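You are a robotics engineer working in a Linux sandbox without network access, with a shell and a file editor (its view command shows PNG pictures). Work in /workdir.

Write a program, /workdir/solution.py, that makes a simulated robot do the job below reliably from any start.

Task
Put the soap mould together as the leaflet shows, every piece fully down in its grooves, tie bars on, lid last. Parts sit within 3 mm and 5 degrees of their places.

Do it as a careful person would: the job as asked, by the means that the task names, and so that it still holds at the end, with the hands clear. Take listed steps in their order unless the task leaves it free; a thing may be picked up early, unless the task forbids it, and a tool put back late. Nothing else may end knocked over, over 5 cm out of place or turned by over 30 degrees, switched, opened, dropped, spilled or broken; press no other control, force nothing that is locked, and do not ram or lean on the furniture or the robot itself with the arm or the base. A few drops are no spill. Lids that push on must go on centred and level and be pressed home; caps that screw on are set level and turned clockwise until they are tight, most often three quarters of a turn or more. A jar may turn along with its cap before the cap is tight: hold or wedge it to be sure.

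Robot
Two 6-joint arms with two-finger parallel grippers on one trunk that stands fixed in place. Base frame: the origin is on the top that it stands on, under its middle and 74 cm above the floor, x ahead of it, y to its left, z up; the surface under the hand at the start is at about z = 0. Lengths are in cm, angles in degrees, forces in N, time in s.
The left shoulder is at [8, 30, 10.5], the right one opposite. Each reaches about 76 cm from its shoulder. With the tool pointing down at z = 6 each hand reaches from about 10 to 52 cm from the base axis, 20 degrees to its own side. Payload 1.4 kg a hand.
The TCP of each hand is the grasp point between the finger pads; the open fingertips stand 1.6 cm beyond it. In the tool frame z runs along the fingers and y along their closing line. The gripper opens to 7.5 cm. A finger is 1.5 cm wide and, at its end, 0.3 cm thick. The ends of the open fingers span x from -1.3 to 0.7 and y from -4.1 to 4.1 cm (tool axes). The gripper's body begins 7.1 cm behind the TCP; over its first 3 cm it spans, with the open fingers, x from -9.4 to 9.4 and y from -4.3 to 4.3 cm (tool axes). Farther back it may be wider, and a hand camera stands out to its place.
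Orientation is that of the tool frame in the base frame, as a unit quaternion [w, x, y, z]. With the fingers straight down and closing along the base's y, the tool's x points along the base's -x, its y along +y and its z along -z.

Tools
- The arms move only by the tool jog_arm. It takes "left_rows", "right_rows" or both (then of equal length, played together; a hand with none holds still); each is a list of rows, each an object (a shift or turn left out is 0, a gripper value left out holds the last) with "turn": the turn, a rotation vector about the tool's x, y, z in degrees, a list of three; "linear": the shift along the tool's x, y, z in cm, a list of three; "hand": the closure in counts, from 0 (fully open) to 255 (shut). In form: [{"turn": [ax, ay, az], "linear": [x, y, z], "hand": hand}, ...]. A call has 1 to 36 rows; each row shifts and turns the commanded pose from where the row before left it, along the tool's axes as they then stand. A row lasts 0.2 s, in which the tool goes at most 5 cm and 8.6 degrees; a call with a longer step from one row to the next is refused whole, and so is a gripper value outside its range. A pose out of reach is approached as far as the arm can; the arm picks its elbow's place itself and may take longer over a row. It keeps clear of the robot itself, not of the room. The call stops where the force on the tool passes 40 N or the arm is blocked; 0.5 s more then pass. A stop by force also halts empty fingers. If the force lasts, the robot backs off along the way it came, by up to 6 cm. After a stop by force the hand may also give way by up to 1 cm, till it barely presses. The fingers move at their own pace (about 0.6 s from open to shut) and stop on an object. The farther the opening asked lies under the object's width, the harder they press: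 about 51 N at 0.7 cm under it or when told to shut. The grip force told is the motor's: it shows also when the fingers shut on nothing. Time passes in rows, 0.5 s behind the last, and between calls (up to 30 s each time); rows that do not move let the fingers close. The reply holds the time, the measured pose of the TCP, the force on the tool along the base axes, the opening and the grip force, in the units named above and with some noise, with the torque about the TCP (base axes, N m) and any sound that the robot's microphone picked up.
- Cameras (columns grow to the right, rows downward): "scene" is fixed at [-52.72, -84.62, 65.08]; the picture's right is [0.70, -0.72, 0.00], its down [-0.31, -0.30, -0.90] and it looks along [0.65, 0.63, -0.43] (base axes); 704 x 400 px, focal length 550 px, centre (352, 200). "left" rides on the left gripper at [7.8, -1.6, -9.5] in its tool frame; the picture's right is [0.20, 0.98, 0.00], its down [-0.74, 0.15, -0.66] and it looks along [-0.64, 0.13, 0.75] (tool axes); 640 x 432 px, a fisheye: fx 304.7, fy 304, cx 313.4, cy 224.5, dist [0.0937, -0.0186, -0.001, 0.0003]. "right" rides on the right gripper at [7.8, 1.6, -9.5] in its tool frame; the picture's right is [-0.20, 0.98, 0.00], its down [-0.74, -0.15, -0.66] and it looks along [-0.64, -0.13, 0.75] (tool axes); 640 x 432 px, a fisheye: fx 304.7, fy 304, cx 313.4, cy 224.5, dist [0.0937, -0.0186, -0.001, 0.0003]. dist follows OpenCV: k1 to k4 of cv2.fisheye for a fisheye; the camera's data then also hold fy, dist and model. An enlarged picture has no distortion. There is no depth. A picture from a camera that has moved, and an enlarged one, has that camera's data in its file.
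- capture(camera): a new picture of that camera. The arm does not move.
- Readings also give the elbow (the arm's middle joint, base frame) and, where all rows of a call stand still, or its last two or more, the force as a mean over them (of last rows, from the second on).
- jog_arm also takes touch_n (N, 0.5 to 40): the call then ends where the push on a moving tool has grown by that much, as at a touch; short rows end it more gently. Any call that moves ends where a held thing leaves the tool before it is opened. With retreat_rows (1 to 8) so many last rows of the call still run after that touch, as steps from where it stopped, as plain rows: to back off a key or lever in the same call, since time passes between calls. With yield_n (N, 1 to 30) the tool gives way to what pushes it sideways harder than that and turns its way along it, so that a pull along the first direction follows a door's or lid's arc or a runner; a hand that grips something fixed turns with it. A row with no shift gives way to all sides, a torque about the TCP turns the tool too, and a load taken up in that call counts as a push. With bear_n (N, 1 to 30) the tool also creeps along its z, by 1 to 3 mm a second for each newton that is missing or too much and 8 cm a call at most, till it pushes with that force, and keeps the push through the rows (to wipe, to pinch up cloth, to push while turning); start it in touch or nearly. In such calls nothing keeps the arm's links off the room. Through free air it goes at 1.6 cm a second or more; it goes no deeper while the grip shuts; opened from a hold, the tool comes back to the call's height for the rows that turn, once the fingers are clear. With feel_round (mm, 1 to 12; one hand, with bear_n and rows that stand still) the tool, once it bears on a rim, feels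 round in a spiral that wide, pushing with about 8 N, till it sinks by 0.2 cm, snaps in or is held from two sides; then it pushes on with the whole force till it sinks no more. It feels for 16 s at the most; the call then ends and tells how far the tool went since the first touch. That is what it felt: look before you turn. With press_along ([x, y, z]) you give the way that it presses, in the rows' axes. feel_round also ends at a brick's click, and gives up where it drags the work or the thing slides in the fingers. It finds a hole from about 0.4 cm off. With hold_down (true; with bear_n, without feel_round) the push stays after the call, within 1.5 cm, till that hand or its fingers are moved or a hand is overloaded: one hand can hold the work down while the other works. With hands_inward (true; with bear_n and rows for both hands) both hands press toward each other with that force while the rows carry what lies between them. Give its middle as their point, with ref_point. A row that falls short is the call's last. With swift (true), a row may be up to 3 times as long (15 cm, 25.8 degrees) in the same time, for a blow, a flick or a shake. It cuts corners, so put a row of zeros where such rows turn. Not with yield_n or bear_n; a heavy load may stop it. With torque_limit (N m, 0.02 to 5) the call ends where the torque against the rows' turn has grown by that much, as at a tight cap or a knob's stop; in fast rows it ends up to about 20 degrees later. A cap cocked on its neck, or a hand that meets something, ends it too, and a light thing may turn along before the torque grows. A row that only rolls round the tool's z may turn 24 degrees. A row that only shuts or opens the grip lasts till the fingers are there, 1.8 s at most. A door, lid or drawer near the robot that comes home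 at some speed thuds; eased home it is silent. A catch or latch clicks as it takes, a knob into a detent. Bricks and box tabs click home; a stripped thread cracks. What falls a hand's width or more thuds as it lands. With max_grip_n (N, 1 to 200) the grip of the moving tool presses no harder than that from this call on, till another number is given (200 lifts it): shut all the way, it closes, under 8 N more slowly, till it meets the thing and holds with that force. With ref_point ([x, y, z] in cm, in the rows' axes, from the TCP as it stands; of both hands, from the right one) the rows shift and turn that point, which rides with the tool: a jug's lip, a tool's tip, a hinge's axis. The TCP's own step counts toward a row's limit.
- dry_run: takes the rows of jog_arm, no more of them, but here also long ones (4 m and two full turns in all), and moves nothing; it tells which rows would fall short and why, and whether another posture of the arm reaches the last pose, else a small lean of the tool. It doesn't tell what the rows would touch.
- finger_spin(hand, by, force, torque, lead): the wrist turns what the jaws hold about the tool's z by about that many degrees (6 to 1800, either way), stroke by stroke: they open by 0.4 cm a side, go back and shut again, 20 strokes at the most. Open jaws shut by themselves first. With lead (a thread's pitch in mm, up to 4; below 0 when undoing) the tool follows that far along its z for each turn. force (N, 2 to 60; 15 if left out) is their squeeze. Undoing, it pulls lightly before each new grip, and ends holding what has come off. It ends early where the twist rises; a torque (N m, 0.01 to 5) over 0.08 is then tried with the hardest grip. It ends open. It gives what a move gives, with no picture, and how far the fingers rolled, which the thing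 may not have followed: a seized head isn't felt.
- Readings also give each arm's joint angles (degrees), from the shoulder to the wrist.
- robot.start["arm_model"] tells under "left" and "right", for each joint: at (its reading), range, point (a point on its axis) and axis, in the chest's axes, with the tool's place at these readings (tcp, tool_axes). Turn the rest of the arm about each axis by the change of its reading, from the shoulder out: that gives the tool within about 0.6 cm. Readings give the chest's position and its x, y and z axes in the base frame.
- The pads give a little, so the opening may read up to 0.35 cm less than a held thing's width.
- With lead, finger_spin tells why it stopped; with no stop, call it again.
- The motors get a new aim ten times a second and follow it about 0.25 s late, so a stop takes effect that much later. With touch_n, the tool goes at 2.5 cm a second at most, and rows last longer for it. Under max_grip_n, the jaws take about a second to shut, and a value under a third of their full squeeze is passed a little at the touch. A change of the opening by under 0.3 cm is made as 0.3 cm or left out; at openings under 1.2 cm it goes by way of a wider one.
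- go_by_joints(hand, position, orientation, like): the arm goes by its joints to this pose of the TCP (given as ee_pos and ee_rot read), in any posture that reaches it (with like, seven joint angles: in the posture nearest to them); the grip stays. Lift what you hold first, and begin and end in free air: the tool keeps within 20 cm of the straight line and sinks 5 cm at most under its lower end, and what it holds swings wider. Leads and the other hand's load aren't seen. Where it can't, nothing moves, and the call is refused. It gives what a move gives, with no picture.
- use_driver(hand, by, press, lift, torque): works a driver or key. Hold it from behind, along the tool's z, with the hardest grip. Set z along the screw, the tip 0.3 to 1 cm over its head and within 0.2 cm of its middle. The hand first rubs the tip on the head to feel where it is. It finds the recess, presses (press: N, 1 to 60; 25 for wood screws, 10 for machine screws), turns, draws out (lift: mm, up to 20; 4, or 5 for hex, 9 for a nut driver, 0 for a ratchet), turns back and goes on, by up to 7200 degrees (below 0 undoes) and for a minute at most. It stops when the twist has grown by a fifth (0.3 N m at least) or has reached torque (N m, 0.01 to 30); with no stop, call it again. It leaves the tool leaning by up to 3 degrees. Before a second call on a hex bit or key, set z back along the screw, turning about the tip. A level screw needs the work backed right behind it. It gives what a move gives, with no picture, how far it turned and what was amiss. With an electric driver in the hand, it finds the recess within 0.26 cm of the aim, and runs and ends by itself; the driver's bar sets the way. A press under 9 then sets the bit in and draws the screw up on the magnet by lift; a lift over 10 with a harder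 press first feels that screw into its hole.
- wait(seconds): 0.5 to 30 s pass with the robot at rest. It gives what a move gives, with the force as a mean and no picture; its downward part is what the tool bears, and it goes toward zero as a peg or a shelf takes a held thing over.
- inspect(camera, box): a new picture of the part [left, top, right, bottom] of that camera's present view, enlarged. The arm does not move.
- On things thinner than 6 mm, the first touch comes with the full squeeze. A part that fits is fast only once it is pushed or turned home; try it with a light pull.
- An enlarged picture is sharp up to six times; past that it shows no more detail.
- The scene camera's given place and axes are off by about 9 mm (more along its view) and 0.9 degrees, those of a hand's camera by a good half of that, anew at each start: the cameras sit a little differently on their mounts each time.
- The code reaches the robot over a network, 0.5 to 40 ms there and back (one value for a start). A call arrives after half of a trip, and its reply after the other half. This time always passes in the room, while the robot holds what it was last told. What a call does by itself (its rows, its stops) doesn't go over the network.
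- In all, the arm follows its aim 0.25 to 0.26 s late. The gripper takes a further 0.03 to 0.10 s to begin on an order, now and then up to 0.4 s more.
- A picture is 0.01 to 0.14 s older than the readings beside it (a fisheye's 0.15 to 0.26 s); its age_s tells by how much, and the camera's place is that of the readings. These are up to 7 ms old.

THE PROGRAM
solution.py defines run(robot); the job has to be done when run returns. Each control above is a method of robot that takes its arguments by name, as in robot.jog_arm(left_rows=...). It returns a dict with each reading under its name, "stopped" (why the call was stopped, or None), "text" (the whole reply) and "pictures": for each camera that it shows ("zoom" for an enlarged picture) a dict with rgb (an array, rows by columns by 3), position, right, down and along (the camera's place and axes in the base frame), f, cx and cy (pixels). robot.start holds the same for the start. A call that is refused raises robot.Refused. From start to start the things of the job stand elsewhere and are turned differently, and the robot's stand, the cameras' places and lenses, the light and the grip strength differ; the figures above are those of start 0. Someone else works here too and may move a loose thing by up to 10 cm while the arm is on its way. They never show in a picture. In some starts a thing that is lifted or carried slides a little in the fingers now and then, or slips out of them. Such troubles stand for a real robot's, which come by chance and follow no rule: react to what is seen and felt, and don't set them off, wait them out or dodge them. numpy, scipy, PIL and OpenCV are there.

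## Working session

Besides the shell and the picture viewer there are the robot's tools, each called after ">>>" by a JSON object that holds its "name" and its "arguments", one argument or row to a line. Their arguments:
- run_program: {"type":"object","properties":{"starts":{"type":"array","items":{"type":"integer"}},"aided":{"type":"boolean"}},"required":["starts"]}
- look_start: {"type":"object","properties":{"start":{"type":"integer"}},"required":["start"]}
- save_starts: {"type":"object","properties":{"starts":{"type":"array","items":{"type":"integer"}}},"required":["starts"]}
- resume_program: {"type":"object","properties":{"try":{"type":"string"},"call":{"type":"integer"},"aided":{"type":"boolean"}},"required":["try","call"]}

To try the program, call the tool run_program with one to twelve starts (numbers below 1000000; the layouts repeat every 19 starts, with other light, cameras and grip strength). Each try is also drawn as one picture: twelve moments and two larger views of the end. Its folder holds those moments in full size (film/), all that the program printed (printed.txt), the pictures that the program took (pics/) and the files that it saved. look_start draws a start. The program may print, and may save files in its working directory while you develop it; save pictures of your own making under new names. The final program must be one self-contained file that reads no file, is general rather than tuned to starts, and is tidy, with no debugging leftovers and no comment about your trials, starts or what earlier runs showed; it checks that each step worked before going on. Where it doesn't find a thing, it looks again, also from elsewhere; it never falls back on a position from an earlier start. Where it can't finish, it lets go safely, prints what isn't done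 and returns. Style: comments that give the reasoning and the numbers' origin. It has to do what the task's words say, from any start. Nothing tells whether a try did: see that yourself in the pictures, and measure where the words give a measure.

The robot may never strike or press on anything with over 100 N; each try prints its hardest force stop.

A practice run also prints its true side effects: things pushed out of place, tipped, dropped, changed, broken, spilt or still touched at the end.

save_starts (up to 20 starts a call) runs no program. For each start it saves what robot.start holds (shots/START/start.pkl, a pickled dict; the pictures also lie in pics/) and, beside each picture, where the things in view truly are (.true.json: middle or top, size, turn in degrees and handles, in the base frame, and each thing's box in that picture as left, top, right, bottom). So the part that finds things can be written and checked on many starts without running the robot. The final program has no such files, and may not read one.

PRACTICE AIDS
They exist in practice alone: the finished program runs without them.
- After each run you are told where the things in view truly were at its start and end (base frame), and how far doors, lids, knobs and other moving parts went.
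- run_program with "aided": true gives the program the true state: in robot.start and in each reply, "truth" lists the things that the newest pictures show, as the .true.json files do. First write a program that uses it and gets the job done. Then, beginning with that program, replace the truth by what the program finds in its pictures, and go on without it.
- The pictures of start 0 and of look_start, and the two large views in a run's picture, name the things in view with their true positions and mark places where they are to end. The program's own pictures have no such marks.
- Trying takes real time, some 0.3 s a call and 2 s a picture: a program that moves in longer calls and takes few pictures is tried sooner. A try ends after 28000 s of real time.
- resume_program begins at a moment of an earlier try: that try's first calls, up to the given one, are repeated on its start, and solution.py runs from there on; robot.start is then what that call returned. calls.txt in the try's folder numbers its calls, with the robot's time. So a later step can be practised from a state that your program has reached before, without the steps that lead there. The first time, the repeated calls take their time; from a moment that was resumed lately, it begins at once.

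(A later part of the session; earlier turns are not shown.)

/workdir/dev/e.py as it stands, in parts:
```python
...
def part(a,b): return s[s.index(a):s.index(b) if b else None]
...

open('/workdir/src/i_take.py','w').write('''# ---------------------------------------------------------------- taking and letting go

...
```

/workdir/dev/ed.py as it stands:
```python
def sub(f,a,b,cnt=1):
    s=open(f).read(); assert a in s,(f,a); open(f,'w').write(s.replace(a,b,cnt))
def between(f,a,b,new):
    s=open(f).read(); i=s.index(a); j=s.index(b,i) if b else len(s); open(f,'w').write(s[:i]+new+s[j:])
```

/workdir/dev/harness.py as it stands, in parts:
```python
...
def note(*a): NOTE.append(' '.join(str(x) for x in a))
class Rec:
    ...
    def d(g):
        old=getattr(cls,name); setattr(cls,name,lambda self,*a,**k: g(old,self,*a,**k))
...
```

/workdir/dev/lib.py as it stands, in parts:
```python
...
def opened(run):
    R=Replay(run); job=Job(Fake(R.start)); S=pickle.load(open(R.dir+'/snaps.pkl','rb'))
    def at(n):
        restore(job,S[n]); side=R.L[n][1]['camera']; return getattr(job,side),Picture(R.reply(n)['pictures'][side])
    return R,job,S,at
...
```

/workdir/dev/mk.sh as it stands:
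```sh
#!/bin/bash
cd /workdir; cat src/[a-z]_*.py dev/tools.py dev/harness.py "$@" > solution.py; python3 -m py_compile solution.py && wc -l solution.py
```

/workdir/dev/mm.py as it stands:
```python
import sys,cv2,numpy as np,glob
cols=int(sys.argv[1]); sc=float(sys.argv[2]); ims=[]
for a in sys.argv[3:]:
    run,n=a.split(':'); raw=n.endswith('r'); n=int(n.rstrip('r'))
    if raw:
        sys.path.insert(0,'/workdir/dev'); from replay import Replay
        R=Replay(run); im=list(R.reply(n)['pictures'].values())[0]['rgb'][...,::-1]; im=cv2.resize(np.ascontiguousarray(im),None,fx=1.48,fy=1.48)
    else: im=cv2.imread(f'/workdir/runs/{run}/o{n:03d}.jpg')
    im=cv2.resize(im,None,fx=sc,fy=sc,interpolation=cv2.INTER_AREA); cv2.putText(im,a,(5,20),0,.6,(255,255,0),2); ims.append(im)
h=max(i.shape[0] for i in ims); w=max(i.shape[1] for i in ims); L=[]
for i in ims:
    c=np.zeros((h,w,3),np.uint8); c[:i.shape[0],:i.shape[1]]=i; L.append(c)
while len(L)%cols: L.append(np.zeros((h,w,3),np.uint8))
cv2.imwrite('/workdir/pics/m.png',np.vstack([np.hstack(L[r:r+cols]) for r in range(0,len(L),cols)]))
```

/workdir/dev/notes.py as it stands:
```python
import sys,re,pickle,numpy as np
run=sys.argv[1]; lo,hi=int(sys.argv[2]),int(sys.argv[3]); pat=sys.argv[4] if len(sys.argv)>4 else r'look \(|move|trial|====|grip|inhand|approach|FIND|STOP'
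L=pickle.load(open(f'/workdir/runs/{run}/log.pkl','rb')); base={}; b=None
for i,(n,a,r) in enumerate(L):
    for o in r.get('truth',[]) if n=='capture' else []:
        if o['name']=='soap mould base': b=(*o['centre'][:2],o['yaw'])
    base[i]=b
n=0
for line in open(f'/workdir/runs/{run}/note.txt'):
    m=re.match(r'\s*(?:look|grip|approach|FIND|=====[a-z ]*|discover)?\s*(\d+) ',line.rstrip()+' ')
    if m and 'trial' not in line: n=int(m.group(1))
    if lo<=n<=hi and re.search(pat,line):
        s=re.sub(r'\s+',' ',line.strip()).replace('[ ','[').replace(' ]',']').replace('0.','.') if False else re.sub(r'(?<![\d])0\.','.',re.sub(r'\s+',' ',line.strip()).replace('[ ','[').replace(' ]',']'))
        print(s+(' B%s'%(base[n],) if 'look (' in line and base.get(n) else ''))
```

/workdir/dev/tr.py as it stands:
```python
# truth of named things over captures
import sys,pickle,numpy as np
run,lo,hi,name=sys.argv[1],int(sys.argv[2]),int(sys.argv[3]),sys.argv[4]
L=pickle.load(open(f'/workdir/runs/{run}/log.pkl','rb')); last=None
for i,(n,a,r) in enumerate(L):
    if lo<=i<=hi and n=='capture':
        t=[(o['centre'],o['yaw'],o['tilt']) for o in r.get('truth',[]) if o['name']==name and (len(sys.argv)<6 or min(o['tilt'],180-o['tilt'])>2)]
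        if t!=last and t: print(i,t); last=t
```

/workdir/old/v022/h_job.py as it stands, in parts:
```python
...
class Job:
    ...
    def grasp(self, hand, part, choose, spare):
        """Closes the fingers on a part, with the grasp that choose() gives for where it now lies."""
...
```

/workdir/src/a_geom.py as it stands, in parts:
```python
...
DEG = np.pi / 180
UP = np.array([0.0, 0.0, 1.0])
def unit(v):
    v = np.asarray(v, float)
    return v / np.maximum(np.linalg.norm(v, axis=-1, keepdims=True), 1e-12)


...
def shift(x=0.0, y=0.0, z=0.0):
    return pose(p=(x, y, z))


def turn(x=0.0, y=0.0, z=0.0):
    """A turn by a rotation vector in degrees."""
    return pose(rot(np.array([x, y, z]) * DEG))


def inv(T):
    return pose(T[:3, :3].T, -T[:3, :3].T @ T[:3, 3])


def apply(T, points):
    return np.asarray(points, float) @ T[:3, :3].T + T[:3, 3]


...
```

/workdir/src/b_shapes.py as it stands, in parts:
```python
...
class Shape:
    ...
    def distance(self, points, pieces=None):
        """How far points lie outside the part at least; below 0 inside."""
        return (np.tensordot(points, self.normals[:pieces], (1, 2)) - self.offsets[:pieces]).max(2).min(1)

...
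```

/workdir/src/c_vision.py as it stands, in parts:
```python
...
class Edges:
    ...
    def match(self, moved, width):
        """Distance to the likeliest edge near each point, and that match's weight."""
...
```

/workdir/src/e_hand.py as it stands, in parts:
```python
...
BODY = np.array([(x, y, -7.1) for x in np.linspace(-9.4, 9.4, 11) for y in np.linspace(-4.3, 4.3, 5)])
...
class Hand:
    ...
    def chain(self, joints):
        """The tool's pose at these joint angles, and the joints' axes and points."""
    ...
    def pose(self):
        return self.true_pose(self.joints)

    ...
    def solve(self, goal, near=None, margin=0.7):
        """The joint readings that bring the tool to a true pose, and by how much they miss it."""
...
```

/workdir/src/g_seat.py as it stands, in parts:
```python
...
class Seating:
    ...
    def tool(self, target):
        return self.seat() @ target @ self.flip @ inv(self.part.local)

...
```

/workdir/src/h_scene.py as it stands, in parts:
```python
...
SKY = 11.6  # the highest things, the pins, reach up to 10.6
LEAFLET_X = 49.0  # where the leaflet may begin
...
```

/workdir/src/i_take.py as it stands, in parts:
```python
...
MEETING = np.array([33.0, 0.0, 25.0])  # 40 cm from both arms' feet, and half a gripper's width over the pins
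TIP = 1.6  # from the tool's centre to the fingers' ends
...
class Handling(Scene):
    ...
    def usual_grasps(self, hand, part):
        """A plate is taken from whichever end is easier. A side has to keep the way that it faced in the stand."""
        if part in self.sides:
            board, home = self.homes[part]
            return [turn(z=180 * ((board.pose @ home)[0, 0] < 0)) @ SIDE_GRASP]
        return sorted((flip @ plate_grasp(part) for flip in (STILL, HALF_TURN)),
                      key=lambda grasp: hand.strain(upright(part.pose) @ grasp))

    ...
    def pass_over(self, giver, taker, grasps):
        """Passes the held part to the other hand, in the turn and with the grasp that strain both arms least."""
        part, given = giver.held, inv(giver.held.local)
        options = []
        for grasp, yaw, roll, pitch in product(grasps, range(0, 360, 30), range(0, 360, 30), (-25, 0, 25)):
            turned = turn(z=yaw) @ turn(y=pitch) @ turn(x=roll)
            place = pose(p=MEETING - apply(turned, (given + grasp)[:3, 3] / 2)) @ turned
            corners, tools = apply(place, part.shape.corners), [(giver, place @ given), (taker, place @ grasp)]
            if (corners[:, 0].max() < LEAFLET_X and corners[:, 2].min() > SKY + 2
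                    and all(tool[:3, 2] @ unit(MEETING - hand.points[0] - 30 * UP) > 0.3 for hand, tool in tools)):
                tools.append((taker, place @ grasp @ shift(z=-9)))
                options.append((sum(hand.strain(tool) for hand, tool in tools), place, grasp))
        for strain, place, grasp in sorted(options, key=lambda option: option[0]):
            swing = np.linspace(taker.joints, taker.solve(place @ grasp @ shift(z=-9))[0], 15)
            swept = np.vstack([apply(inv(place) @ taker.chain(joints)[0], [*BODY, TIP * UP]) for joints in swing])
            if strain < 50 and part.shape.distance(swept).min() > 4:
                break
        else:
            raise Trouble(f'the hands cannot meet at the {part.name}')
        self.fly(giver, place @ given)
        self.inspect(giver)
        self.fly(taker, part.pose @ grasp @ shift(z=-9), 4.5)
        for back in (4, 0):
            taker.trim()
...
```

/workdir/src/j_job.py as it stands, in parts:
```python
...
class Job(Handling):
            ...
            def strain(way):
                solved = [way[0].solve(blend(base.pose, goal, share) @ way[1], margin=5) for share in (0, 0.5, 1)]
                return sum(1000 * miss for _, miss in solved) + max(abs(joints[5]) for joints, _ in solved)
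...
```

>>> {"name": "run_program", "arguments": {
  "starts": [9,4],
  "aided": true
}}

```text
start 9: the program ran to its end; ended at 230 s after 140 calls; force stops 0; side effects: none; picture: runs/035_start9/film.png
truly, at the start (base frame, cm): soap mould base middle [25.7, 0.8, 1.3], turned 14.0 degrees; grooved side middle [37.4, 43.2, 6.0], turned -2.0 degrees; grooved side middle [37.2, 37.7, 6.0], turned 178.0 degrees; mould lid middle [36.5, 25.1, 3.4], turned 178.0 degrees; end board middle [50.5, -31.5, 4.4], turned 0.0 degrees; end board middle [45.9, -31.5, 4.4], turned 0.0 degrees; divider middle [41.3, -31.5, 4.2], turned 0.0 degrees; divider middle [36.7, -31.5, 4.2], turned 0.0 degrees; divider middle [32.1, -31.5, 4.2], turned 0.0 degrees; divider middle [27.5, -31.5, 4.2], turned 0.0 degrees; divider middle [22.9, -31.5, 4.2], turned 0.0 degrees; tie bar middle [28.6, -47.0, 2.2], turned -80.0 degrees; tie bar middle [53.3, -47.5, 2.2], turned 89.0 degrees; soap mould sides board middle [37.0, 33.2, 1.5], turned -92.0 degrees; soap mould dividers board middle [36.5, -36.5, 1.5], turned -90.0 degrees; leaflet middle [64.3, -2.7, 13.3], turned -89.0 degrees
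truly, at the end (base frame, cm): soap mould base middle [27.8, 5.2, 1.3], turned -25.0 degrees; grooved side middle [29.9, 9.7, 5.8], turned -25.0 degrees; grooved side middle [48.2, 23.3, 4.0], turned 175.0 degrees; mould lid middle [36.5, 25.1, 3.4], turned 178.0 degrees; end board middle [50.5, -31.5, 4.4], turned 0.0 degrees; end board middle [45.9, -31.5, 4.4], turned 0.0 degrees; divider middle [41.3, -31.5, 4.2], turned 0.0 degrees; divider middle [36.7, -31.5, 4.2], turned 0.0 degrees; divider middle [32.1, -31.5, 4.2], turned 0.0 degrees; divider middle [27.5, -31.5, 4.2], turned 0.0 degrees; divider middle [22.9, -31.5, 4.2], turned 0.0 degrees; tie bar middle [28.6, -47.0, 2.2], turned -80.0 degrees; tie bar middle [53.3, -47.5, 2.2], turned 89.0 degrees; soap mould sides board middle [37.0, 33.2, 1.5], turned -92.0 degrees; leaflet middle [64.3, -2.8, 13.3], turned -90.0 degrees
LEAN (-35, -1, 2.0)
FIND 93 99 side False lean -90 err [-0.02 -0.15  0.01] tilt 90/92
SLID 112 side [-0.08  0.63 -0.03  0.32 -0.97  0.09]
PASS_OVER 112
PASS_OVER 126
Stopped, because the hands cannot meet at the side. Not done: side
PUT_BACK 130
B(27,6,-24) s+34

start 4: the program ran to its end; ended at 285 s after 175 calls; force stops 0; side effects: none; picture: runs/035_start4/film.png
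truly, at the start (base frame, cm): soap mould base middle [30.3, 7.3, 1.3], turned -172.0 degrees; grooved side middle [40.7, 49.6, 6.0], turned -7.0 degrees; grooved side middle [40.1, 44.2, 6.0], turned 173.0 degrees; mould lid middle [38.9, 33.9, 3.4], turned -7.0 degrees; end board middle [50.5, -26.5, 4.4], turned 0.0 degrees; end board middle [45.9, -26.5, 4.4], turned 0.0 degrees; divider middle [41.3, -26.5, 4.2], turned 0.0 degrees; divider middle [36.7, -26.5, 4.2], turned 0.0 degrees; divider middle [32.1, -26.5, 4.2], turned 0.0 degrees; divider middle [27.5, -26.5, 4.2], turned 0.0 degrees; divider middle [22.9, -26.5, 4.2], turned 0.0 degrees; tie bar middle [24.7, -36.0, 2.2], turned 103.0 degrees; tie bar middle [21.4, -42.3, 2.2], turned 95.0 degrees; soap mould dividers board middle [36.5, -31.5, 1.5], turned -90.0 degrees; soap mould sides board middle [39.6, 39.7, 1.5], turned -97.0 degrees; leaflet middle [64.5, 2.0, 13.3], turned -90.0 degrees
truly, at the end (base frame, cm): soap mould base middle [27.1, 5.6, 1.3], turned 146.0 degrees; grooved side middle [29.8, 9.7, 5.8], turned -34.0 degrees; grooved side middle [24.3, 1.5, 5.8], turned 146.0 degrees; mould lid middle [38.8, 33.5, 3.4], turned -7.0 degrees; end board middle [50.5, -26.5, 4.4], turned 0.0 degrees; end board middle [45.9, -26.5, 4.4], turned 0.0 degrees; divider middle [41.3, -26.5, 4.2], turned 0.0 degrees; divider middle [36.7, -26.5, 4.2], turned 0.0 degrees; divider middle [32.1, -26.5, 4.2], turned 0.0 degrees; divider middle [27.5, -26.5, 4.2], turned 0.0 degrees; divider middle [22.9, -26.5, 4.2], turned 0.0 degrees; tie bar middle [24.7, -36.0, 2.2], turned 103.0 degrees; tie bar middle [21.4, -42.3, 2.2], turned 95.0 degrees; soap mould dividers board middle [36.5,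 -31.5, 1.5], turned -90.0 degrees; leaflet middle [64.5, 2.0, 13.3], turned -90.0 degrees; soap mould sides board middle [39.6, 39.7, 1.5], turned -96.0 degrees
LEAN (-35, -1, 2.0)
FIND 100 107 side False lean -88 err [-0.01 -0.08  0.01] tilt 92/92
PASS_OVER 119
PASS_OVER 133
The soap mould is put together.
B(28,5,-34) s+37 s+75
```

```bash
cd /workdir/dev; cat > t_po3.py <<'E'
from lib import *
for run,n in(('035_start9',126),('035_start4',133)):
    R,job,S,at=opened(run); at(n); giver,taker=job.right,job.left; part=giver.held; given=inv(part.local); grasp=job.usual_grasps(taker,part)[0]
    print(run,given.round(2)[:3],grasp.round(2)[:3],(taker.joints/DEG).round())
    options=[]
    for yaw,roll,pitch in product(range(0,360,30),range(0,360,30),(-25,0,25)):
        turned = turn(z=yaw) @ turn(y=pitch) @ turn(x=roll)
        place = pose(p=MEETING - apply(turned, (given + grasp)[:3, 3] / 2)) @ turned
        corners, tools = apply(place, part.shape.corners), [(giver, place @ given), (taker, place @ grasp)]
        if (corners[:, 0].max() < LEAFLET_X+3 and corners[:, 2].min() > SKY + 2
                and all(tool[:3, 2] @ unit(MEETING - hand.points[0] - 30 * UP) > 0.3 for hand, tool in tools)):
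            tools.append((taker, place @ grasp @ shift(z=-9)))
            s=[round(hand.strain(tool),1) for hand, tool in tools]
            swing = np.linspace(taker.joints, taker.solve(place @ grasp @ shift(z=-9))[0], 15)
            swept = np.vstack([apply(inv(place) @ taker.chain(joints)[0], [*BODY, TIP * UP]) for joints in swing])
            options.append((sum(s),*s,round(part.shape.distance(swept).min(),1),yaw,roll,pitch,corners[:,0].max()))
    print(np.array(sorted(options)[:6]))
E
OMP_NUM_THREADS=1 python3 t_po3.py
```

```text
035_start9 [[ 0.    0.   -1.   13.66]
 [ 0.   -1.   -0.    0.  ]
 [-1.   -0.   -0.    3.88]] [[ 0.95 -0.   -0.31  0.  ]
 [-0.   -1.    0.    0.  ]
 [-0.31  0.   -0.95  5.8 ]] [-16. -22. 104.  84.  87.   7.]
[[   2.5     0.6     0.8     1.1     3.8   240.     60.      0.     48.6 ]
 [ 181.3   179.7     0.5     1.1     3.2   240.     60.     25.     47.89]
 [ 194.7     0.4     1.2   193.1     3.2   240.     30.      0.     47.28]
 [ 640.2   130.9    42.9   466.4     1.2   240.     30.     25.     47.  ]
 [ 928.6   306.1   287.3   335.2     0.8   270.     90.    -25.     37.84]
 [1191.5     0.9     0.7  1189.9    13.8   240.     90.      0.     48.85]]
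035_start4 [[ 0.    0.   -1.   13.79]
 [ 0.   -1.   -0.    0.  ]
 [-1.   -0.   -0.    3.77]] [[ 0.95 -0.   -0.31  0.  ]
 [-0.   -1.    0.    0.  ]
 [-0.31  0.   -0.95  5.8 ]] [-19. -24. 104.  85.  87.  -2.]
[[   2.1     0.5     0.6     1.      4.8   240.     60.      0.     48.59]
 [ 195.8   194.2     0.4     1.2     4.1   240.     60.     25.     47.87]
 [ 208.2     0.4     1.    206.8     3.8   240.     30.      0.     47.3 ]
 [ 704.7   141.4    63.5   499.8     1.7   240.     30.     25.     47.  ]
 [1074.      0.8     0.8  1072.4    13.9   240.     90.      0.     48.84]
 [1248.4   281.3     0.5   966.6    12.9   240.     90.     25.     47.9 ]]
```

```bash
cd /workdir; python3 - <<'E'
import sys; sys.path.insert(0,'dev')
from ed import *
sub('src/i_take.py',"part.shape.distance(swept).min() > 4:","part.shape.distance(swept).min() > 3:")
sub('src/i_take.py',"product(grasps, range(0, 360, 30), range(0, 360, 30), (-25, 0, 25))","product(grasps, range(0, 360, 15), range(0, 360, 30), (-25, 0, 25))")
E
dev/mk.sh; mkdir -p old/v036; cp src/*.py old/v036/
```

```text
2239 solution.py
```

>>> {"name": "run_program", "arguments": {
  "starts": [100,101,102,103,105,113],
  "aided": true
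}}

```text
start 100: the program ran to its end; ended at 730 s after 539 calls; force stops 0; side effects: none; picture: runs/036_start100/film.png
truly, at the start (base frame, cm): soap mould base middle [21.0, -3.1, 1.3], turned -64.0 degrees; grooved side middle [36.4, 44.0, 6.0], turned -8.0 degrees; grooved side middle [35.6, 38.5, 6.0], turned 172.0 degrees; mould lid middle [34.1, 28.3, 3.4], turned -8.0 degrees; end board middle [50.5, -31.5, 4.4], turned 0.0 degrees; end board middle [45.9, -31.5, 4.4], turned 0.0 degrees; divider middle [41.3, -31.5, 4.2], turned 0.0 degrees; divider middle [36.7, -31.5, 4.2], turned 0.0 degrees; divider middle [32.1, -31.5, 4.2], turned 0.0 degrees; divider middle [27.5, -31.5, 4.2], turned 0.0 degrees; divider middle [22.9, -31.5, 4.2], turned 0.0 degrees; tie bar middle [29.6, -50.7, 0.8], turned -90.0 degrees; tie bar middle [43.0, -46.0, 2.2], turned -4.0 degrees; soap mould dividers board middle [36.5, -36.5, 1.5], turned -90.0 degrees; soap mould sides board middle [34.9, 34.1, 1.5], turned -98.0 degrees; leaflet middle [64.5, -3.0, 13.3], turned -90.0 degrees
truly, at the end (base frame, cm): soap mould base middle [26.4, 5.9, 1.3], turned -27.0 degrees; grooved side middle [28.7, 10.3, 5.8], turned -27.0 degrees; grooved side middle [24.1, 1.5, 5.8], turned 153.0 degrees; mould lid middle [26.4, 5.9, 10.2], turned -26.0 degrees; tie bar middle [12.7, 12.8, 9.4], turned -27.0 degrees; tie bar middle [40.1, -1.0, 9.4], turned 152.0 degrees; soap mould sides board middle [34.9, 34.1, 1.5], turned -98.0 degrees; soap mould dividers board middle [36.5, -36.5, 1.5], turned -90.0 degrees
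The soap mould is put together.
B(26,6,-27) s+30 s+28 e++32 e++54 d++32 d++49 d++38 d++44 d++35 t+38 t+36

start 101: the program ran to its end; ended at 787 s after 574 calls; force stops 0; side effects: none; picture: runs/036_start101/film.png
truly, at the start (base frame, cm): soap mould base middle [30.6, 1.1, 1.3], turned -4.0 degrees; grooved side middle [40.4, 55.0, 6.0], turned -6.0 degrees; grooved side middle [39.8, 49.5, 6.0], turned 174.0 degrees; mould lid middle [35.8, 34.0, 3.4], turned -34.0 degrees; end board middle [50.9, -22.4, 4.4], turned 0.0 degrees; end board middle [46.3, -22.3, 4.4], turned 0.0 degrees; divider middle [41.7, -22.3, 4.2], turned 0.0 degrees; divider middle [37.1, -22.3, 4.2], turned 0.0 degrees; divider middle [32.5, -22.2, 4.2], turned 0.0 degrees; divider middle [27.9, -22.2, 4.2], turned 0.0 degrees; divider middle [23.3, -22.1, 4.2], turned 0.0 degrees; tie bar middle [33.3, -36.2, 2.2], turned -20.0 degrees; tie bar middle [50.2, -40.3, 0.8], turned -85.0 degrees; soap mould dividers board middle [36.8, -27.3, 1.5], turned -90.0 degrees; soap mould sides board middle [39.3, 45.0, 1.5], turned -96.0 degrees; leaflet middle [64.5, 7.0, 13.3], turned -90.0 degrees
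truly, at the end (base frame, cm): soap mould base middle [28.0, 5.1, 1.3], turned -35.0 degrees; grooved side middle [30.9, 9.1, 5.8], turned -35.0 degrees; grooved side middle [25.1, 1.0, 5.8], turned 145.0 degrees; mould lid middle [28.0, 5.1, 10.2], turned -35.0 degrees; tie bar middle [15.4, 13.7, 9.4], turned -36.0 degrees; tie bar middle [40.5, -3.6, 9.4], turned -35.0 degrees; soap mould dividers board middle [36.8, -27.3, 1.5], turned -90.0 degrees; soap mould sides board middle [39.3, 45.0, 1.5], turned -96.0 degrees
FIND 460 466 tie bar False lean -0 err [ 0.14  0.03 -0.07] tilt 0/0
NUDGE 466
FIND 480 487 tie bar False lean -0 err [ 0.1   0.03 -0.05] tilt 0/0
The soap mould is put together.
B(27,5,-34) s+32 s+33 e++43 e++35 d++51 d++51 d++38 d++57 d++45 t+35 t+51

start 102: the program ran to its end; ended at 863 s after 971 calls; force stops 0; side effects: none; picture: runs/036_start102/film.png
truly, at the start (base frame, cm): soap mould base middle [25.6, 7.6, 1.3], turned 85.0 degrees; grooved side middle [34.8, 53.8, 6.0], turned -1.0 degrees; grooved side middle [34.7, 48.3, 6.0], turned 179.0 degrees; mould lid middle [34.6, 38.0, 3.4], turned -1.0 degrees; end board middle [50.5, -21.5, 4.4], turned 0.0 degrees; end board middle [45.9, -21.5, 4.4], turned 0.0 degrees; divider middle [41.3, -21.5, 4.2], turned 0.0 degrees; divider middle [36.7, -21.5, 4.2], turned 0.0 degrees; divider middle [32.1, -21.5, 4.2], turned 0.0 degrees; divider middle [27.5, -21.5, 4.2], turned 0.0 degrees; divider middle [22.9, -21.5, 4.2], turned 0.0 degrees; tie bar middle [21.1, -36.7, 2.2], turned 82.0 degrees; tie bar middle [36.7, -34.7, 2.2], turned 125.0 degrees; soap mould dividers board middle [36.5, -26.5, 1.5], turned -90.0 degrees; soap mould sides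 board middle [34.7, 43.8, 1.5], turned -91.0 degrees; leaflet middle [63.8, 7.4, 13.3], turned -90.0 degrees
truly, at the end (base frame, cm): soap mould base middle [28.8, 5.5, 1.3], turned 146.0 degrees; grooved side middle [31.6, 9.6, 5.8], turned -34.0 degrees; grooved side middle [26.0, 1.4, 5.8], turned 146.0 degrees; mould lid middle [28.7, 5.5, 10.2], turned -33.0 degrees; tie bar middle [41.5, -3.0, 9.4], turned 146.0 degrees; tie bar middle [16.1, 13.9, 9.4], turned 146.0 degrees; soap mould sides board middle [34.7, 43.8, 1.5], turned -91.0 degrees; soap mould dividers board middle [36.5, -26.5, 1.5], turned -90.0 degrees
SLID 106 side [ 0.14  0.02 -0.58  0.19 -0.87 -0.17]
PUT_BACK 841
FIND 896 903 lid False lean 0 err [ 0.02 -0.07  0.02] tilt 0/0
The soap mould is put together.
B(29,6,-32) s+44 s+35 e++51 e++43 d++40 d++44 d++44 d++52 d++50 t+46 t+386

start 103: the program ran to its end; ended at 822 s after 640 calls; force stops 0; side effects: none; picture: runs/036_start103/film.png
truly, at the start (base frame, cm): soap mould base middle [26.7, 0.3, 1.3], turned -174.0 degrees; grooved side middle [37.0, 52.3, 6.0], turned -1.0 degrees; grooved side middle [36.9, 46.8, 6.0], turned 179.0 degrees; mould lid middle [34.6, 27.7, 3.2], turned 146.0 degrees; end board middle [50.5, -21.5, 4.4], turned 0.0 degrees; end board middle [45.9, -21.5, 4.4], turned 0.0 degrees; divider middle [41.3, -21.5, 4.2], turned 0.0 degrees; divider middle [36.7, -21.5, 4.2], turned 0.0 degrees; divider middle [32.1, -21.5, 4.2], turned 0.0 degrees; divider middle [27.5, -21.5, 4.2], turned 0.0 degrees; divider middle [22.9, -21.5, 4.2], turned 0.0 degrees; tie bar middle [40.1, -36.8, 2.2], turned -88.0 degrees; tie bar middle [20.4, -34.0, 2.2], turned 120.0 degrees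; soap mould dividers board middle [36.5, -26.5, 1.5], turned -90.0 degrees; soap mould sides board middle [36.9, 42.3, 1.5], turned -91.0 degrees; leaflet middle [64.5, 7.0, 13.3], turned -90.0 degrees
truly, at the end (base frame, cm): soap mould base middle [28.6, 4.9, 1.3], turned 147.0 degrees; grooved side middle [31.3, 9.0, 5.8], turned -33.0 degrees; grooved side middle [25.9, 0.7, 5.8], turned 147.0 degrees; mould lid middle [28.5, 4.8, 10.2], turned 147.0 degrees; tie bar middle [41.5, -3.4, 9.4], turned -33.0 degrees; tie bar middle [15.8, 13.1, 9.4], turned 147.0 degrees; soap mould sides board middle [36.9, 42.3, 1.5], turned -91.0 degrees; soap mould dividers board middle [36.5, -26.5, 1.5], turned -90.0 degrees
SLID 53 side [-0.09  0.   -1.53 -0.08  1.4   0.03]
SLID 57 side [-0.3  -0.02 -0.7  -0.18  2.19  0.41]
SLID 131 end board [ 0.17  0.03 -0.3  -0.15 -3.45  0.25]
SLID 276 divider [-0.21  0.05 -0.21 -0.79 -3.69 -0.2 ]
SLID 302 divider [-0.67  0.04 -0.15 -0.64 -0.46 -0.72]
FIND 502 509 tie bar False lean 0 err [-0.    0.02 -0.06] tilt 0/0
SLID 610 lid [-0.1  -0.5  -0.14  2.91  0.05 -0.18]
The soap mould is put together.
B(28,5,-31) s+32 s+41 e++49 e++43 d++38 d++41 d---++95 d++49 d++54 t+50 t-+47

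start 105: the program ran to its end; ended at 392 s after 219 calls; force stops 0; side effects: none; picture: runs/036_start105/film.png
truly, at the start (base frame, cm): soap mould base middle [29.4, -0.7, 1.3], turned -173.0 degrees; grooved side middle [41.0, 49.8, 6.0], turned -6.0 degrees; grooved side middle [40.4, 44.3, 6.0], turned 174.0 degrees; mould lid middle [36.8, 27.8, 3.4], turned -128.0 degrees; end board middle [50.5, -26.5, 4.4], turned 0.0 degrees; end board middle [45.9, -26.5, 4.4], turned 0.0 degrees; divider middle [41.3, -26.5, 4.2], turned 0.0 degrees; divider middle [36.7, -26.5, 4.2], turned 0.0 degrees; divider middle [32.1, -26.5, 4.2], turned 0.0 degrees; divider middle [27.5, -26.5, 4.2], turned 0.0 degrees; divider middle [22.9, -26.5, 4.2], turned 0.0 degrees; tie bar middle [15.4, -36.9, 0.8], turned -178.0 degrees; tie bar middle [39.9, -41.8, 2.2], turned -158.0 degrees; soap mould dividers board middle [36.5, -31.5, 1.5], turned -90.0 degrees; soap mould sides board middle [39.9, 39.9, 1.5], turned -96.0 degrees; leaflet middle [64.5, 2.0, 13.3], turned -90.0 degrees
truly, at the end (base frame, cm): soap mould base middle [29.2, 7.4, 1.3], turned 142.0 degrees; grooved side middle [32.2, 11.3, 5.8], turned -38.0 degrees; grooved side middle [26.1, 3.5, 5.8], turned 142.0 degrees; mould lid middle [37.1, 28.4, 3.4], turned -128.0 degrees; end board middle [50.7, -26.5, 4.4], turned 0.0 degrees; end board middle [45.7, -18.2, 2.5], turned 90.0 degrees; divider middle [41.2, -26.6, 4.2], turned 0.0 degrees; divider middle [36.7, -26.5, 4.2], turned 0.0 degrees; divider middle [32.1, -26.5, 4.2], turned 0.0 degrees; divider middle [27.5, -26.5, 4.2], turned 0.0 degrees; divider middle [22.9, -26.5, 4.2], turned 0.0 degrees; tie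 bar middle [15.4, -36.9, 0.8], turned -178.0 degrees; tie bar middle [39.9, -41.8, 2.2], turned -158.0 degrees; soap mould dividers board middle [36.5, -31.5, 1.5], turned -90.0 degrees; soap mould sides board middle [39.9, 39.9, 1.5], turned -96.0 degrees
FIND 50 56 stand False lean 0 
Stopped, because the base was not found. Not done: end board, end board, divider, divider, divider, divider, divider, tie bar, tie bar, clearing the right hand, lid, clearing the left hand, clearing the right hand
PUT_BACK 210
B(28,6,-33) s+48 s+40

start 113: the program ran to its end; ended at 857 s after 696 calls; force stops 0; side effects: none; picture: runs/036_start113/film.png
truly, at the start (base frame, cm): soap mould base middle [29.2, -1.2, 1.3], turned -143.0 degrees; grooved side middle [38.1, 43.6, 6.0], turned 7.0 degrees; grooved side middle [38.8, 38.1, 6.0], turned -173.0 degrees; mould lid middle [40.1, 27.9, 3.4], turned 7.0 degrees; end board middle [50.5, -31.5, 4.4], turned 0.0 degrees; end board middle [45.9, -31.5, 4.4], turned 0.0 degrees; divider middle [41.3, -31.5, 4.2], turned 0.0 degrees; divider middle [36.7, -31.5, 4.2], turned 0.0 degrees; divider middle [32.1, -31.5, 4.2], turned 0.0 degrees; divider middle [27.5, -31.5, 4.2], turned 0.0 degrees; divider middle [22.9, -31.5, 4.2], turned 0.0 degrees; tie bar middle [18.3, -45.4, 2.0], turned -146.0 degrees; tie bar middle [48.3, -45.5, 2.2], turned 149.0 degrees; soap mould sides board middle [39.3, 33.7, 1.5], turned -83.0 degrees; soap mould dividers board middle [36.5, -36.5, 1.5], turned -90.0 degrees; leaflet middle [64.5, -3.0, 13.3], turned -90.0 degrees
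truly, at the end (base frame, cm): soap mould base middle [28.7, 3.3, 1.3], turned 149.0 degrees; grooved side middle [31.3, 7.6, 5.8], turned -31.0 degrees; grooved side middle [26.1, -0.9, 5.8], turned 149.0 degrees; mould lid middle [28.6, 3.3, 10.2], turned -31.0 degrees; end board middle [17.2, 10.3, 5.6], turned 148.0 degrees; tie bar middle [41.7, -4.6, 9.4], turned -32.0 degrees; tie bar middle [15.6, 11.3, 9.4], turned -32.0 degrees; soap mould dividers board middle [36.5, -36.5, 1.5], turned -90.0 degrees; soap mould sides board middle [39.3, 33.7, 1.5], turned -83.0 degrees
SLID 103 side [ 0.05  0.03 -0.68  0.23 -0.4   0.11]
SLID 143 end board [-0.22  0.   -0.21  0.14  3.1   0.24]
SLID 199 end board [-0.2  -0.01 -0.68  0.48  4.03 -0.05]
SLID 411 divider [-0.25  0.01 -0.66  0.31  4.23  0.15]
FIND 528 535 tie bar False lean -0 err [-0.01  0.08  0.  ] tilt 0/0
The soap mould is put together.
B(27,3,-32) s+35 s+39 e++54 e++43 d++40 d++32 d++45 d++53 d++40 t+37 t+114
```

```bash
cd /workdir; python3 dev/notes.py 036_start105 36 60 '.' | cut -c1-150 | head -40; echo ...; python3 dev/notes.py 036_start105 125 175 '.' | grep -v hop | cut -c1-170 | head -60; python3 dev/tr.py 036_start105 0 219 'soap mould base'
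```

```text
look 39 left 1.00 197 inn [.02 .02 .04 .03 -.08 -.07] chi 1.4 ['stand', 'lid']
grip 43 (3.2,) 3.18 .0
look 45 left .97 263 inn [.09 -.02 -.07 .29 .1 .2] chi 3.6 ['stand', 'lid', 'divider']
placed []
===== side 47
best 47 side [0] of 4 lean 0
best 47 side [0] of 4 lean 0
look 50 left .00 0 inn [-.01 -.03 .02 -.01 -. .] chi .0 ['stand', 'lid', 'side', 'side']
approach 50 side False [-2.61 -.08 -7.59 .4 -.16 .25] grasp [. . 5.8] 0
FIND 50 stand
look 52 left .53 138 inn [.59 .51 .21 -.65 .38 .69] chi 9.2 ['base']
look 54 left 1.00 64 inn [.18 .1 .4 -.04 .59 .26] chi 8.4
look 56 left .70 92 inn [.69 -.12 .09 1.03 .31 .31] chi 10.9 ['base']
discover 56 stand True [41.43 39.87 -.] -2 [. . 1.]
found [1.29 -1.4 -.02 .43 -.03 -1.93] cpu 11
best 56 side [0] of 4 lean -0
best 56 side [0] of 4 lean -0
look 59 left .93 544 inn [.35 -.05 .08 .65 .45 .43] chi 9.9
...
127 move far [-.83 .09 .51] near [-.77 -.06 2.6] roll .4 F [.2 -.2 -.6] tilt [.6 -.5]
look 128 left .96 416 inn [. .01 .01 .01 -.05 .04] chi 1.5 ['stand', 'rack', 'lid', 'divider', 'divider']
128 look (.09 -.06) far [-.8 .03 .47] near [-.73 -.04 2.54] roll .4 F [.2 -.2 -.6] tilt [.7 -.5] ERR [.22 .12 -.] tilt 4/3 B(29.2, 7.4, 142.0)
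trial True depth .93
129 move far [.19 -.07 .08] near [.19 .03 .17] roll .2 F [-.5 .2 2.5] tilt [.7 -.5]
look 130 left .93 433 inn [-.01 -.12 .05 -.03 .01 .12] chi 4.1 ['stand', 'rack', 'lid', 'divider', 'divider']
130 look (-.07 .03) far [.19 -.03 -.02] near [.19 -.01 -.02] roll .3 F [-.5 .2 2.5] tilt [.7 -.5] ERR [.17 .06 -.12] tilt 1/0 B(29.2, 7.4, 142.0)
131 move far [.17 -.03 -.01] near [.17 . .02] roll .3 F [. -.3 2.5] tilt [.7 -.5]
grip 133 (3.58,) 3.57 .1
look 135 left .92 520 inn [-.01 -.09 .01 -.03 .26 .15] chi 4.5 ['stand', 'rack', 'lid', 'divider', 'divider', 'divider']
sits 135 True [.1 -.03 -.03 -.49 -.01 .11] ERR [.13 .04 -.03] tilt 0/1
placed [('s', .1, -.03, -.03, -.49, -.01, .11)]
===== clearing the left hand 135
placed [('s', .1, -.03, -.03, -.49, -.01, .11)]
===== end board 137
best 137 end board [0] of 8 lean -0
best 137 end board [0] of 8 lean -0
look 140 right .83 478 inn [.95 -.03 2.09 1.68 1.91 3.01] chi 14.6 ['base', 'stand', 'lid']
look 142 right .89 512 inn [.08 .22 .16 .97 .06 .15] chi 9.5 ['base', 'stand', 'lid', 'side', 'side']
look 144 right .84 580 inn [.1 -.05 -.1 .43 -.04 .06] chi 5.7 ['base', 'stand', 'lid', 'side']
approach 144 end board True [.02 -.14 -.16 .37 .24 -.27] grasp [. . 4.4] 180
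grip 145 (0,) .9 54.4
look 148 right .88 447 inn [.16 -.15 -.05 -.54 .16 .24] chi 5.9 ['base', 'lid', 'side']
look 151 right .58 319 inn [.15 -.38 -.87 .71 -.22 -.14] chi 7.7 ['base', 'stand', 'side']
look 152 right .52 459 inn [-.21 -.39 -.47 -.61 .09 .63] chi 12.8 ['base', 'stand', 'lid']
FIND 152 base
look 155 right .47 103 inn [-.01 -.12 . .06 .09 .07] chi .5 ['stand', 'lid']
look 158 right .78 282 inn [-.06 -.39 .09 .82 .69 1.69] chi 11.4 ['stand', 'lid', 'divider', 'divider', 'divider']
look 161 right .85 78 inn [.02 .01 .05 . .14 -.01] chi 1.1 ['stand', 'rack', 'lid']
discover 161 base False
look 163 right .97 494 inn [.02 .31 .29 -.74 .24 .34] chi 7.7
look 165 right .96 370 inn [.4 .08 -.1 .49 .4 .16] chi 6.0
look 167 right .83 447 inn [-.11 -.01 .15 -.63 -.36 -.39] chi 6.7
discover 167 base False
look 169 right .94 523 inn [-.25 .45 .13 -.14 .05 -.18] chi 7.4
look 171 right .75 343 inn [-.25 -.06 -.16 -.06 -.33 -.07] chi 4.1
look 174 right .93 240 inn [.3 .27 -.09 .12 .37 .61] chi 5.7
discover 174 base False
3 [([29.4, -0.7, 1.3], -173.0, 0)]
23 [([29.4, 0.3, 1.3], -178.0, 0)]
27 [([29.4, 1.5, 1.3], 174.0, 0)]
31 [([29.6, 3.1, 1.3], 164.0, 0)]
35 [([29.7, 5.0, 1.3], 154.0, 0)]
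39 [([29.5, 6.7, 1.3], 145.0, 0)]
45 [([29.2, 7.4, 1.3], 142.0, 0)]
```

```bash
cd /workdir; python3 dev/notes.py 036_start105 0 36 '.' | grep -v hop | cut -c1-150 | head -40; python3 dev/tr.py 036_start105 0 219 'soap mould sides board';python3 dev/tr.py 036_start105 0 219 'mould lid'; rm -f pics/m.png; python3 dev/mm.py 2 0.7 036_start105:3 036_start105:6 036_start105:9 036_start105:50; ls runs/036_start105/o0[01]*
```

```text
===== finding the parts 0
look 3 left .00 0 inn [.05 -.02 .02 -.07 -.14 .14] chi .0
discover 3 base True [29.14 -2.56 -.] 8 [. -. 1.]
look 5 left .68 40 inn [-1.53 .05 -.47 -1.09 1.91 -2.9] chi 4.0
discover 5 stand True [40.19 40.79 .01] 1 [. -. 1.]
discover 5 lid True [38.53 28.49 1.53] 60 [-.01 -.01 1.]
look 8 right .98 279 inn [-2.16 -.23 -1.57 -.85 2.54 -3.57] chi 4.3 ['stand', 'lid', 'side']
look 10 right .83 192 inn [-1.38 .93 .71 -.5 1.37 -.11] chi 5.7
discover 10 rack True [36.41 -32.74 .02] 6 [-. . 1.]
placed []
===== placing the base 10
look 13 left .92 314 inn [1.16 2.16 -.35 .4 -1.03 .16] chi 10.9 ['stand', 'rack', 'lid']
look 15 left .97 236 inn [-.12 -.19 -.11 -.29 -.17 .25] chi 3.4 ['stand', 'lid']
look 18 left .99 217 inn [-.03 -.04 .06 .07 -.07 -.05] chi 1.4 ['stand', 'lid']
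approach 18 base True [-.04 -.13 -.2 .38 .22 .06] grasp [. 6.6 3.2] 180
grip 19 (0,) 1.8 54.2
look 23 left .97 242 inn [.05 .11 .04 .37 -.3 -.15] chi 4.0 ['stand', 'lid']
look 27 left 1.00 215 inn [-.03 .09 .08 -.07 -.24 -.17] chi 3.5 ['stand', 'lid', 'side']
look 31 left 1.00 212 inn [.03 .06 .05 .07 -.23 -.11] chi 2.6 ['stand', 'lid', 'side']
look 35 left 1.00 197 inn [.03 .05 .09 .04 -.12 -.11] chi 2.2 ['stand', 'lid']
3 [([39.9, 39.9, 1.5], -96.0, 0)]
3 [([36.8, 27.8, 3.4], -128.0, 0)]
39 [([36.8, 28.0, 3.4], -127.0, 0)]
45 [([37.1, 28.4, 3.4], -128.0, 0)]
runs/036_start105/o003.jpg
runs/036_start105/o005.jpg
runs/036_start105/o008.jpg
runs/036_start105/o010.jpg
runs/036_start105/o013.jpg
runs/036_start105/o015.jpg
runs/036_start105/o018.jpg[ WARN:0@0.046] global loadsave.cpp:275 findDecoder imread_('/workdir/runs/036_start105/o006.jpg'): can't open/read file: check file path/integrity
Traceback (most recent call last):
  File "/workdir/dev/mm.py", line 9, in <module>
    im=cv2.resize(im,None,fx=sc,fy=sc,interpolation=cv2.INTER_AREA); cv2.putText(im,a,(5,20),0,.6,(255,255,0),2); ims.append(im)
cv2.error: OpenCV(4.12.0) /io/opencv/modules/imgproc/src/resize.cpp:4208: error: (-215:Assertion failed) !ssize.empty() in function 'resize'
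```

```bash
cd /workdir; rm -f pics/m.png; python3 dev/mm.py 2 0.75 036_start105:5 036_start105:13 036_start105:45 036_start105:50
```

```text
(no output)
```

View /workdir/pics/m.png

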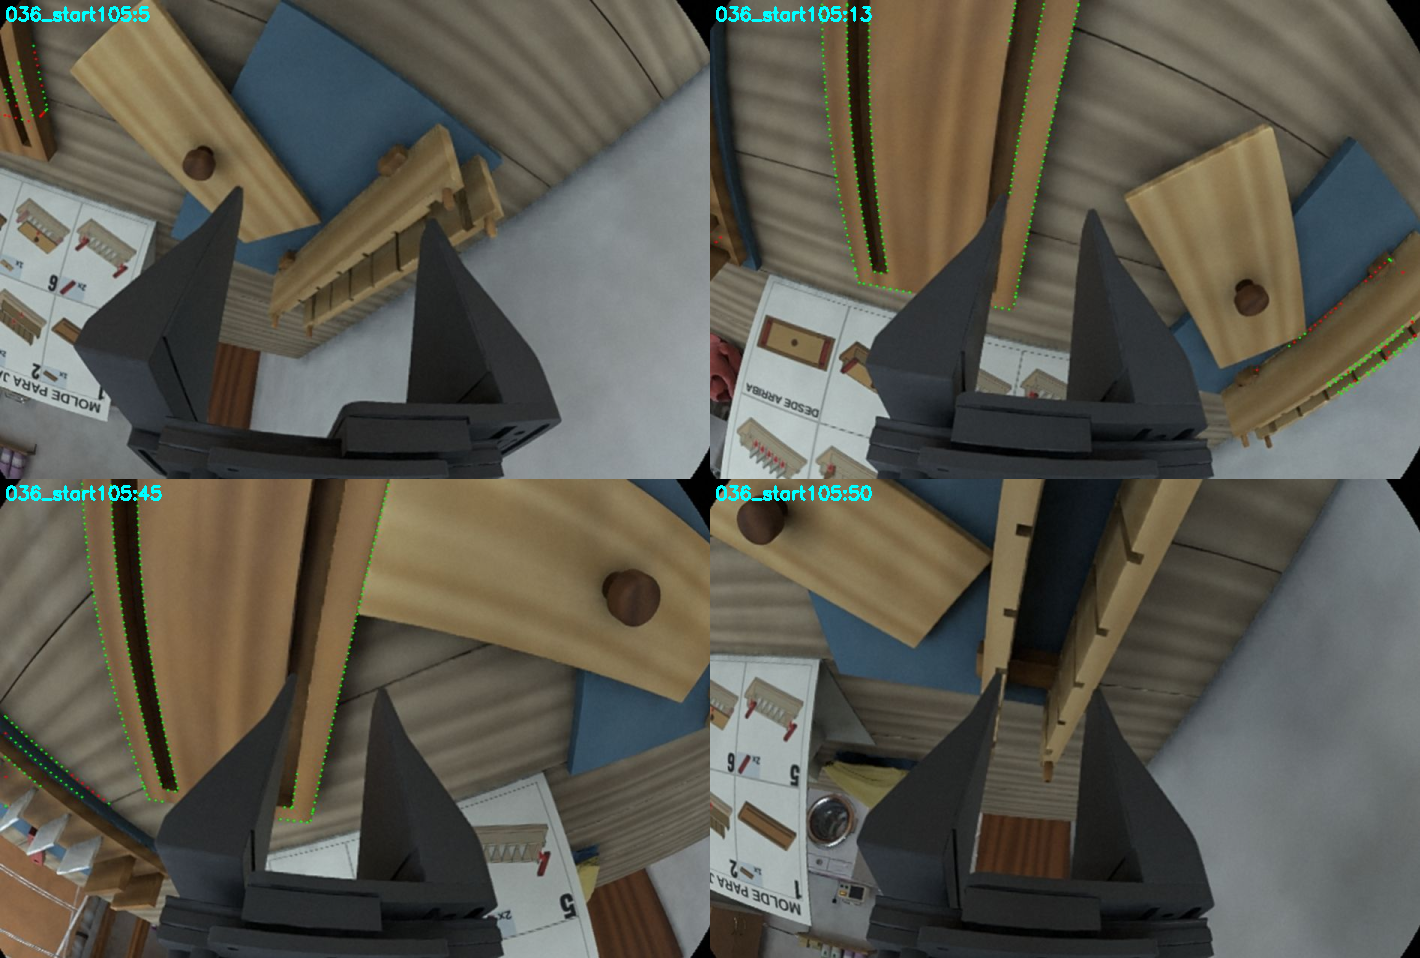

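```bash
cd /workdir; cat dev/replay.py; python3 - <<'E'
import glob,re,numpy as np,collections
rows=[]; seen=set()
for f in sorted(glob.glob('runs/0[23]*/note.txt'))[::-1]:
    run=f.split('/')[1]; st=run.split('_')[1]
    if st in seen: continue
    seen.add(st)
    for l in open(f):
        m=re.match(r'\s+look (\d+) (\w+) ([\d.]+) (\d+) inn \[(.*?)\] chi ([\d.]+) ?(.*)',l)
        if m: rows.append((run,int(m[1]),m[2],float(m[3]),int(m[4]),np.array(m[5].split(),float),float(m[6]),m[7]))
print(len(rows),len(seen))
for r in rows:
    big=np.linalg.norm(r[5][:3])>.7 or np.linalg.norm(r[5][3:])>1.3
    if r[4]>0 and (big and (r[4]<130 or r[3]<.8) or r[6]>9): print(r[0],r[1],r[2][0],r[3],r[4],'%.1f %.1f'%(np.linalg.norm(r[5][:3]),np.linalg.norm(r[5][3:])),'chi',r[6],r[7].replace("'",'')[:40])
E
```

```text
import pickle,cv2,glob,os,numpy as np
class Done(BaseException): pass
class Replay:
    Refused=RuntimeError
    def __init__(s,run,upto=10**9):
        s.dir=f'/workdir/runs/{run}'; s.L=pickle.load(open(s.dir+'/log.pkl','rb')); s.start=s.L[0][2]; s.n=0; s.upto=upto; s.truth=s.start.get('truth')
        s.files={}
        for f in sorted(glob.glob(s.dir+'/pics/*.png'),key=lambda f:int(os.path.basename(f).split('_')[0]))[3:]: s.files.setdefault(f[:-4].split('_')[-1],[]).append(f)
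        s.at={}; cnt={}
        for i,(n,a,r) in enumerate(s.L[1:],1):
            for c in r.get('pictures',{}): k=cnt.get(c,0); cnt[c]=k+1; s.at[i,c]=s.files[c][k] if k<len(s.files.get(c,[])) else None
    def reply(s,i):
        n,a,r=s.L[i]; r=dict(r)
        if r.get('pictures'): r['pictures']={c:dict(p,rgb=cv2.imread(s.at[i,c])[...,::-1].copy()) for c,p in r['pictures'].items()}
        return r
    def __getattr__(s,name):
        def f(**k):
            s.n+=1
            if s.n>=len(s.L) or s.n>s.upto: raise Done()
            assert s.L[s.n][0]==name,(s.n,name,s.L[s.n][0])
            r=s.reply(s.n)
            if 'truth' in r and name=='capture': s.truth=r['truth']
            return r
        return f
def load(run):
    g={}; exec(compile(open(f'/workdir/runs/{run}/solution.py').read(),'sol','exec'),g); g['SAVE'][0]=False; return g
4052 25
036_start113 5 l 0.9 49 0.9 0.9 chi 2.2 
036_start105 5 l 0.68 40 1.6 3.6 chi 4.0 
036_start105 13 l 0.92 314 2.5 1.1 chi 10.9 [stand, rack, lid]
036_start105 52 l 0.53 138 0.8 1.0 chi 9.2 [base]
036_start105 56 l 0.7 92 0.7 1.1 chi 10.9 [base]
036_start105 59 l 0.93 544 0.4 0.9 chi 9.9 
036_start105 140 r 0.83 478 2.3 3.9 chi 14.6 [base, stand, lid]
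036_start105 142 r 0.89 512 0.3 1.0 chi 9.5 [base, stand, lid, side, side]
036_start105 151 r 0.58 319 1.0 0.8 chi 7.7 [base, stand, side]
036_start105 152 r 0.52 459 0.6 0.9 chi 12.8 [base, stand, lid]
036_start105 158 r 0.78 282 0.4 2.0 chi 11.4 [stand, lid, divider, divider, divider]
036_start105 189 r 0.95 481 0.7 0.5 chi 10.2 [stand, lid]
036_start105 193 r 0.89 495 0.6 0.4 chi 9.9 
036_start105 202 r 0.93 442 0.6 0.5 chi 9.6 
036_start103 5 l 0.8 66 1.0 1.5 chi 2.4 
036_start102 5 l 0.87 127 0.7 1.7 chi 2.3 
036_start101 5 l 0.76 37 0.9 0.4 chi 1.8 
035_start9 5 l 0.83 81 1.7 1.9 chi 3.0 
034_start2 5 l 0.71 100 0.6 1.5 chi 1.6 
034_start2 8 r 0.79 373 2.2 2.4 chi 4.0 
034_start2 40 l 0.79 264 0.3 2.0 chi 7.5 
033_start6 5 l 0.79 28 1.4 0.6 chi 2.5 
032_start8 5 l 0.76 71 0.9 1.7 chi 2.4 
031_start1 4 l 0.84 119 0.3 1.3 chi 1.3 
031_start1 183 r 0.69 545 0.3 0.7 chi 9.4 [end board]
027_start17 112 r 0.83 742 0.5 0.5 chi 11.4 
027_start14 5 l 0.96 128 1.3 2.1 chi 3.5 
027_start13 5 l 0.8 83 1.2 2.0 chi 2.5 
027_start11 147 r 0.79 803 0.2 0.2 chi 14.2 
026_start7 5 l 0.88 124 0.8 1.6 chi 2.3 
026_start18 5 l 0.84 67 0.8 1.6 chi 2.4 
026_start15 335 r 0.92 1208 0.2 0.3 chi 10.5 
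026_start15 1034 l 0.91 291 0.0 0.3 chi 9.5 [side]
026_start12 5 l 0.71 72 0.9 0.8 chi 2.4 
026_start12 388 r 0.94 990 0.1 0.7 chi 14.2 
026_start12 394 r 0.94 979 0.3 0.9 chi 22.8 
026_start12 398 r 0.96 702 0.2 0.7 chi 9.7 [side, divider]
026_start0 799 l 0.52 468 0.4 0.2 chi 9.8 
026_start0 1162 l 0.57 309 0.3 0.6 chi 10.0 [rack, side]
```

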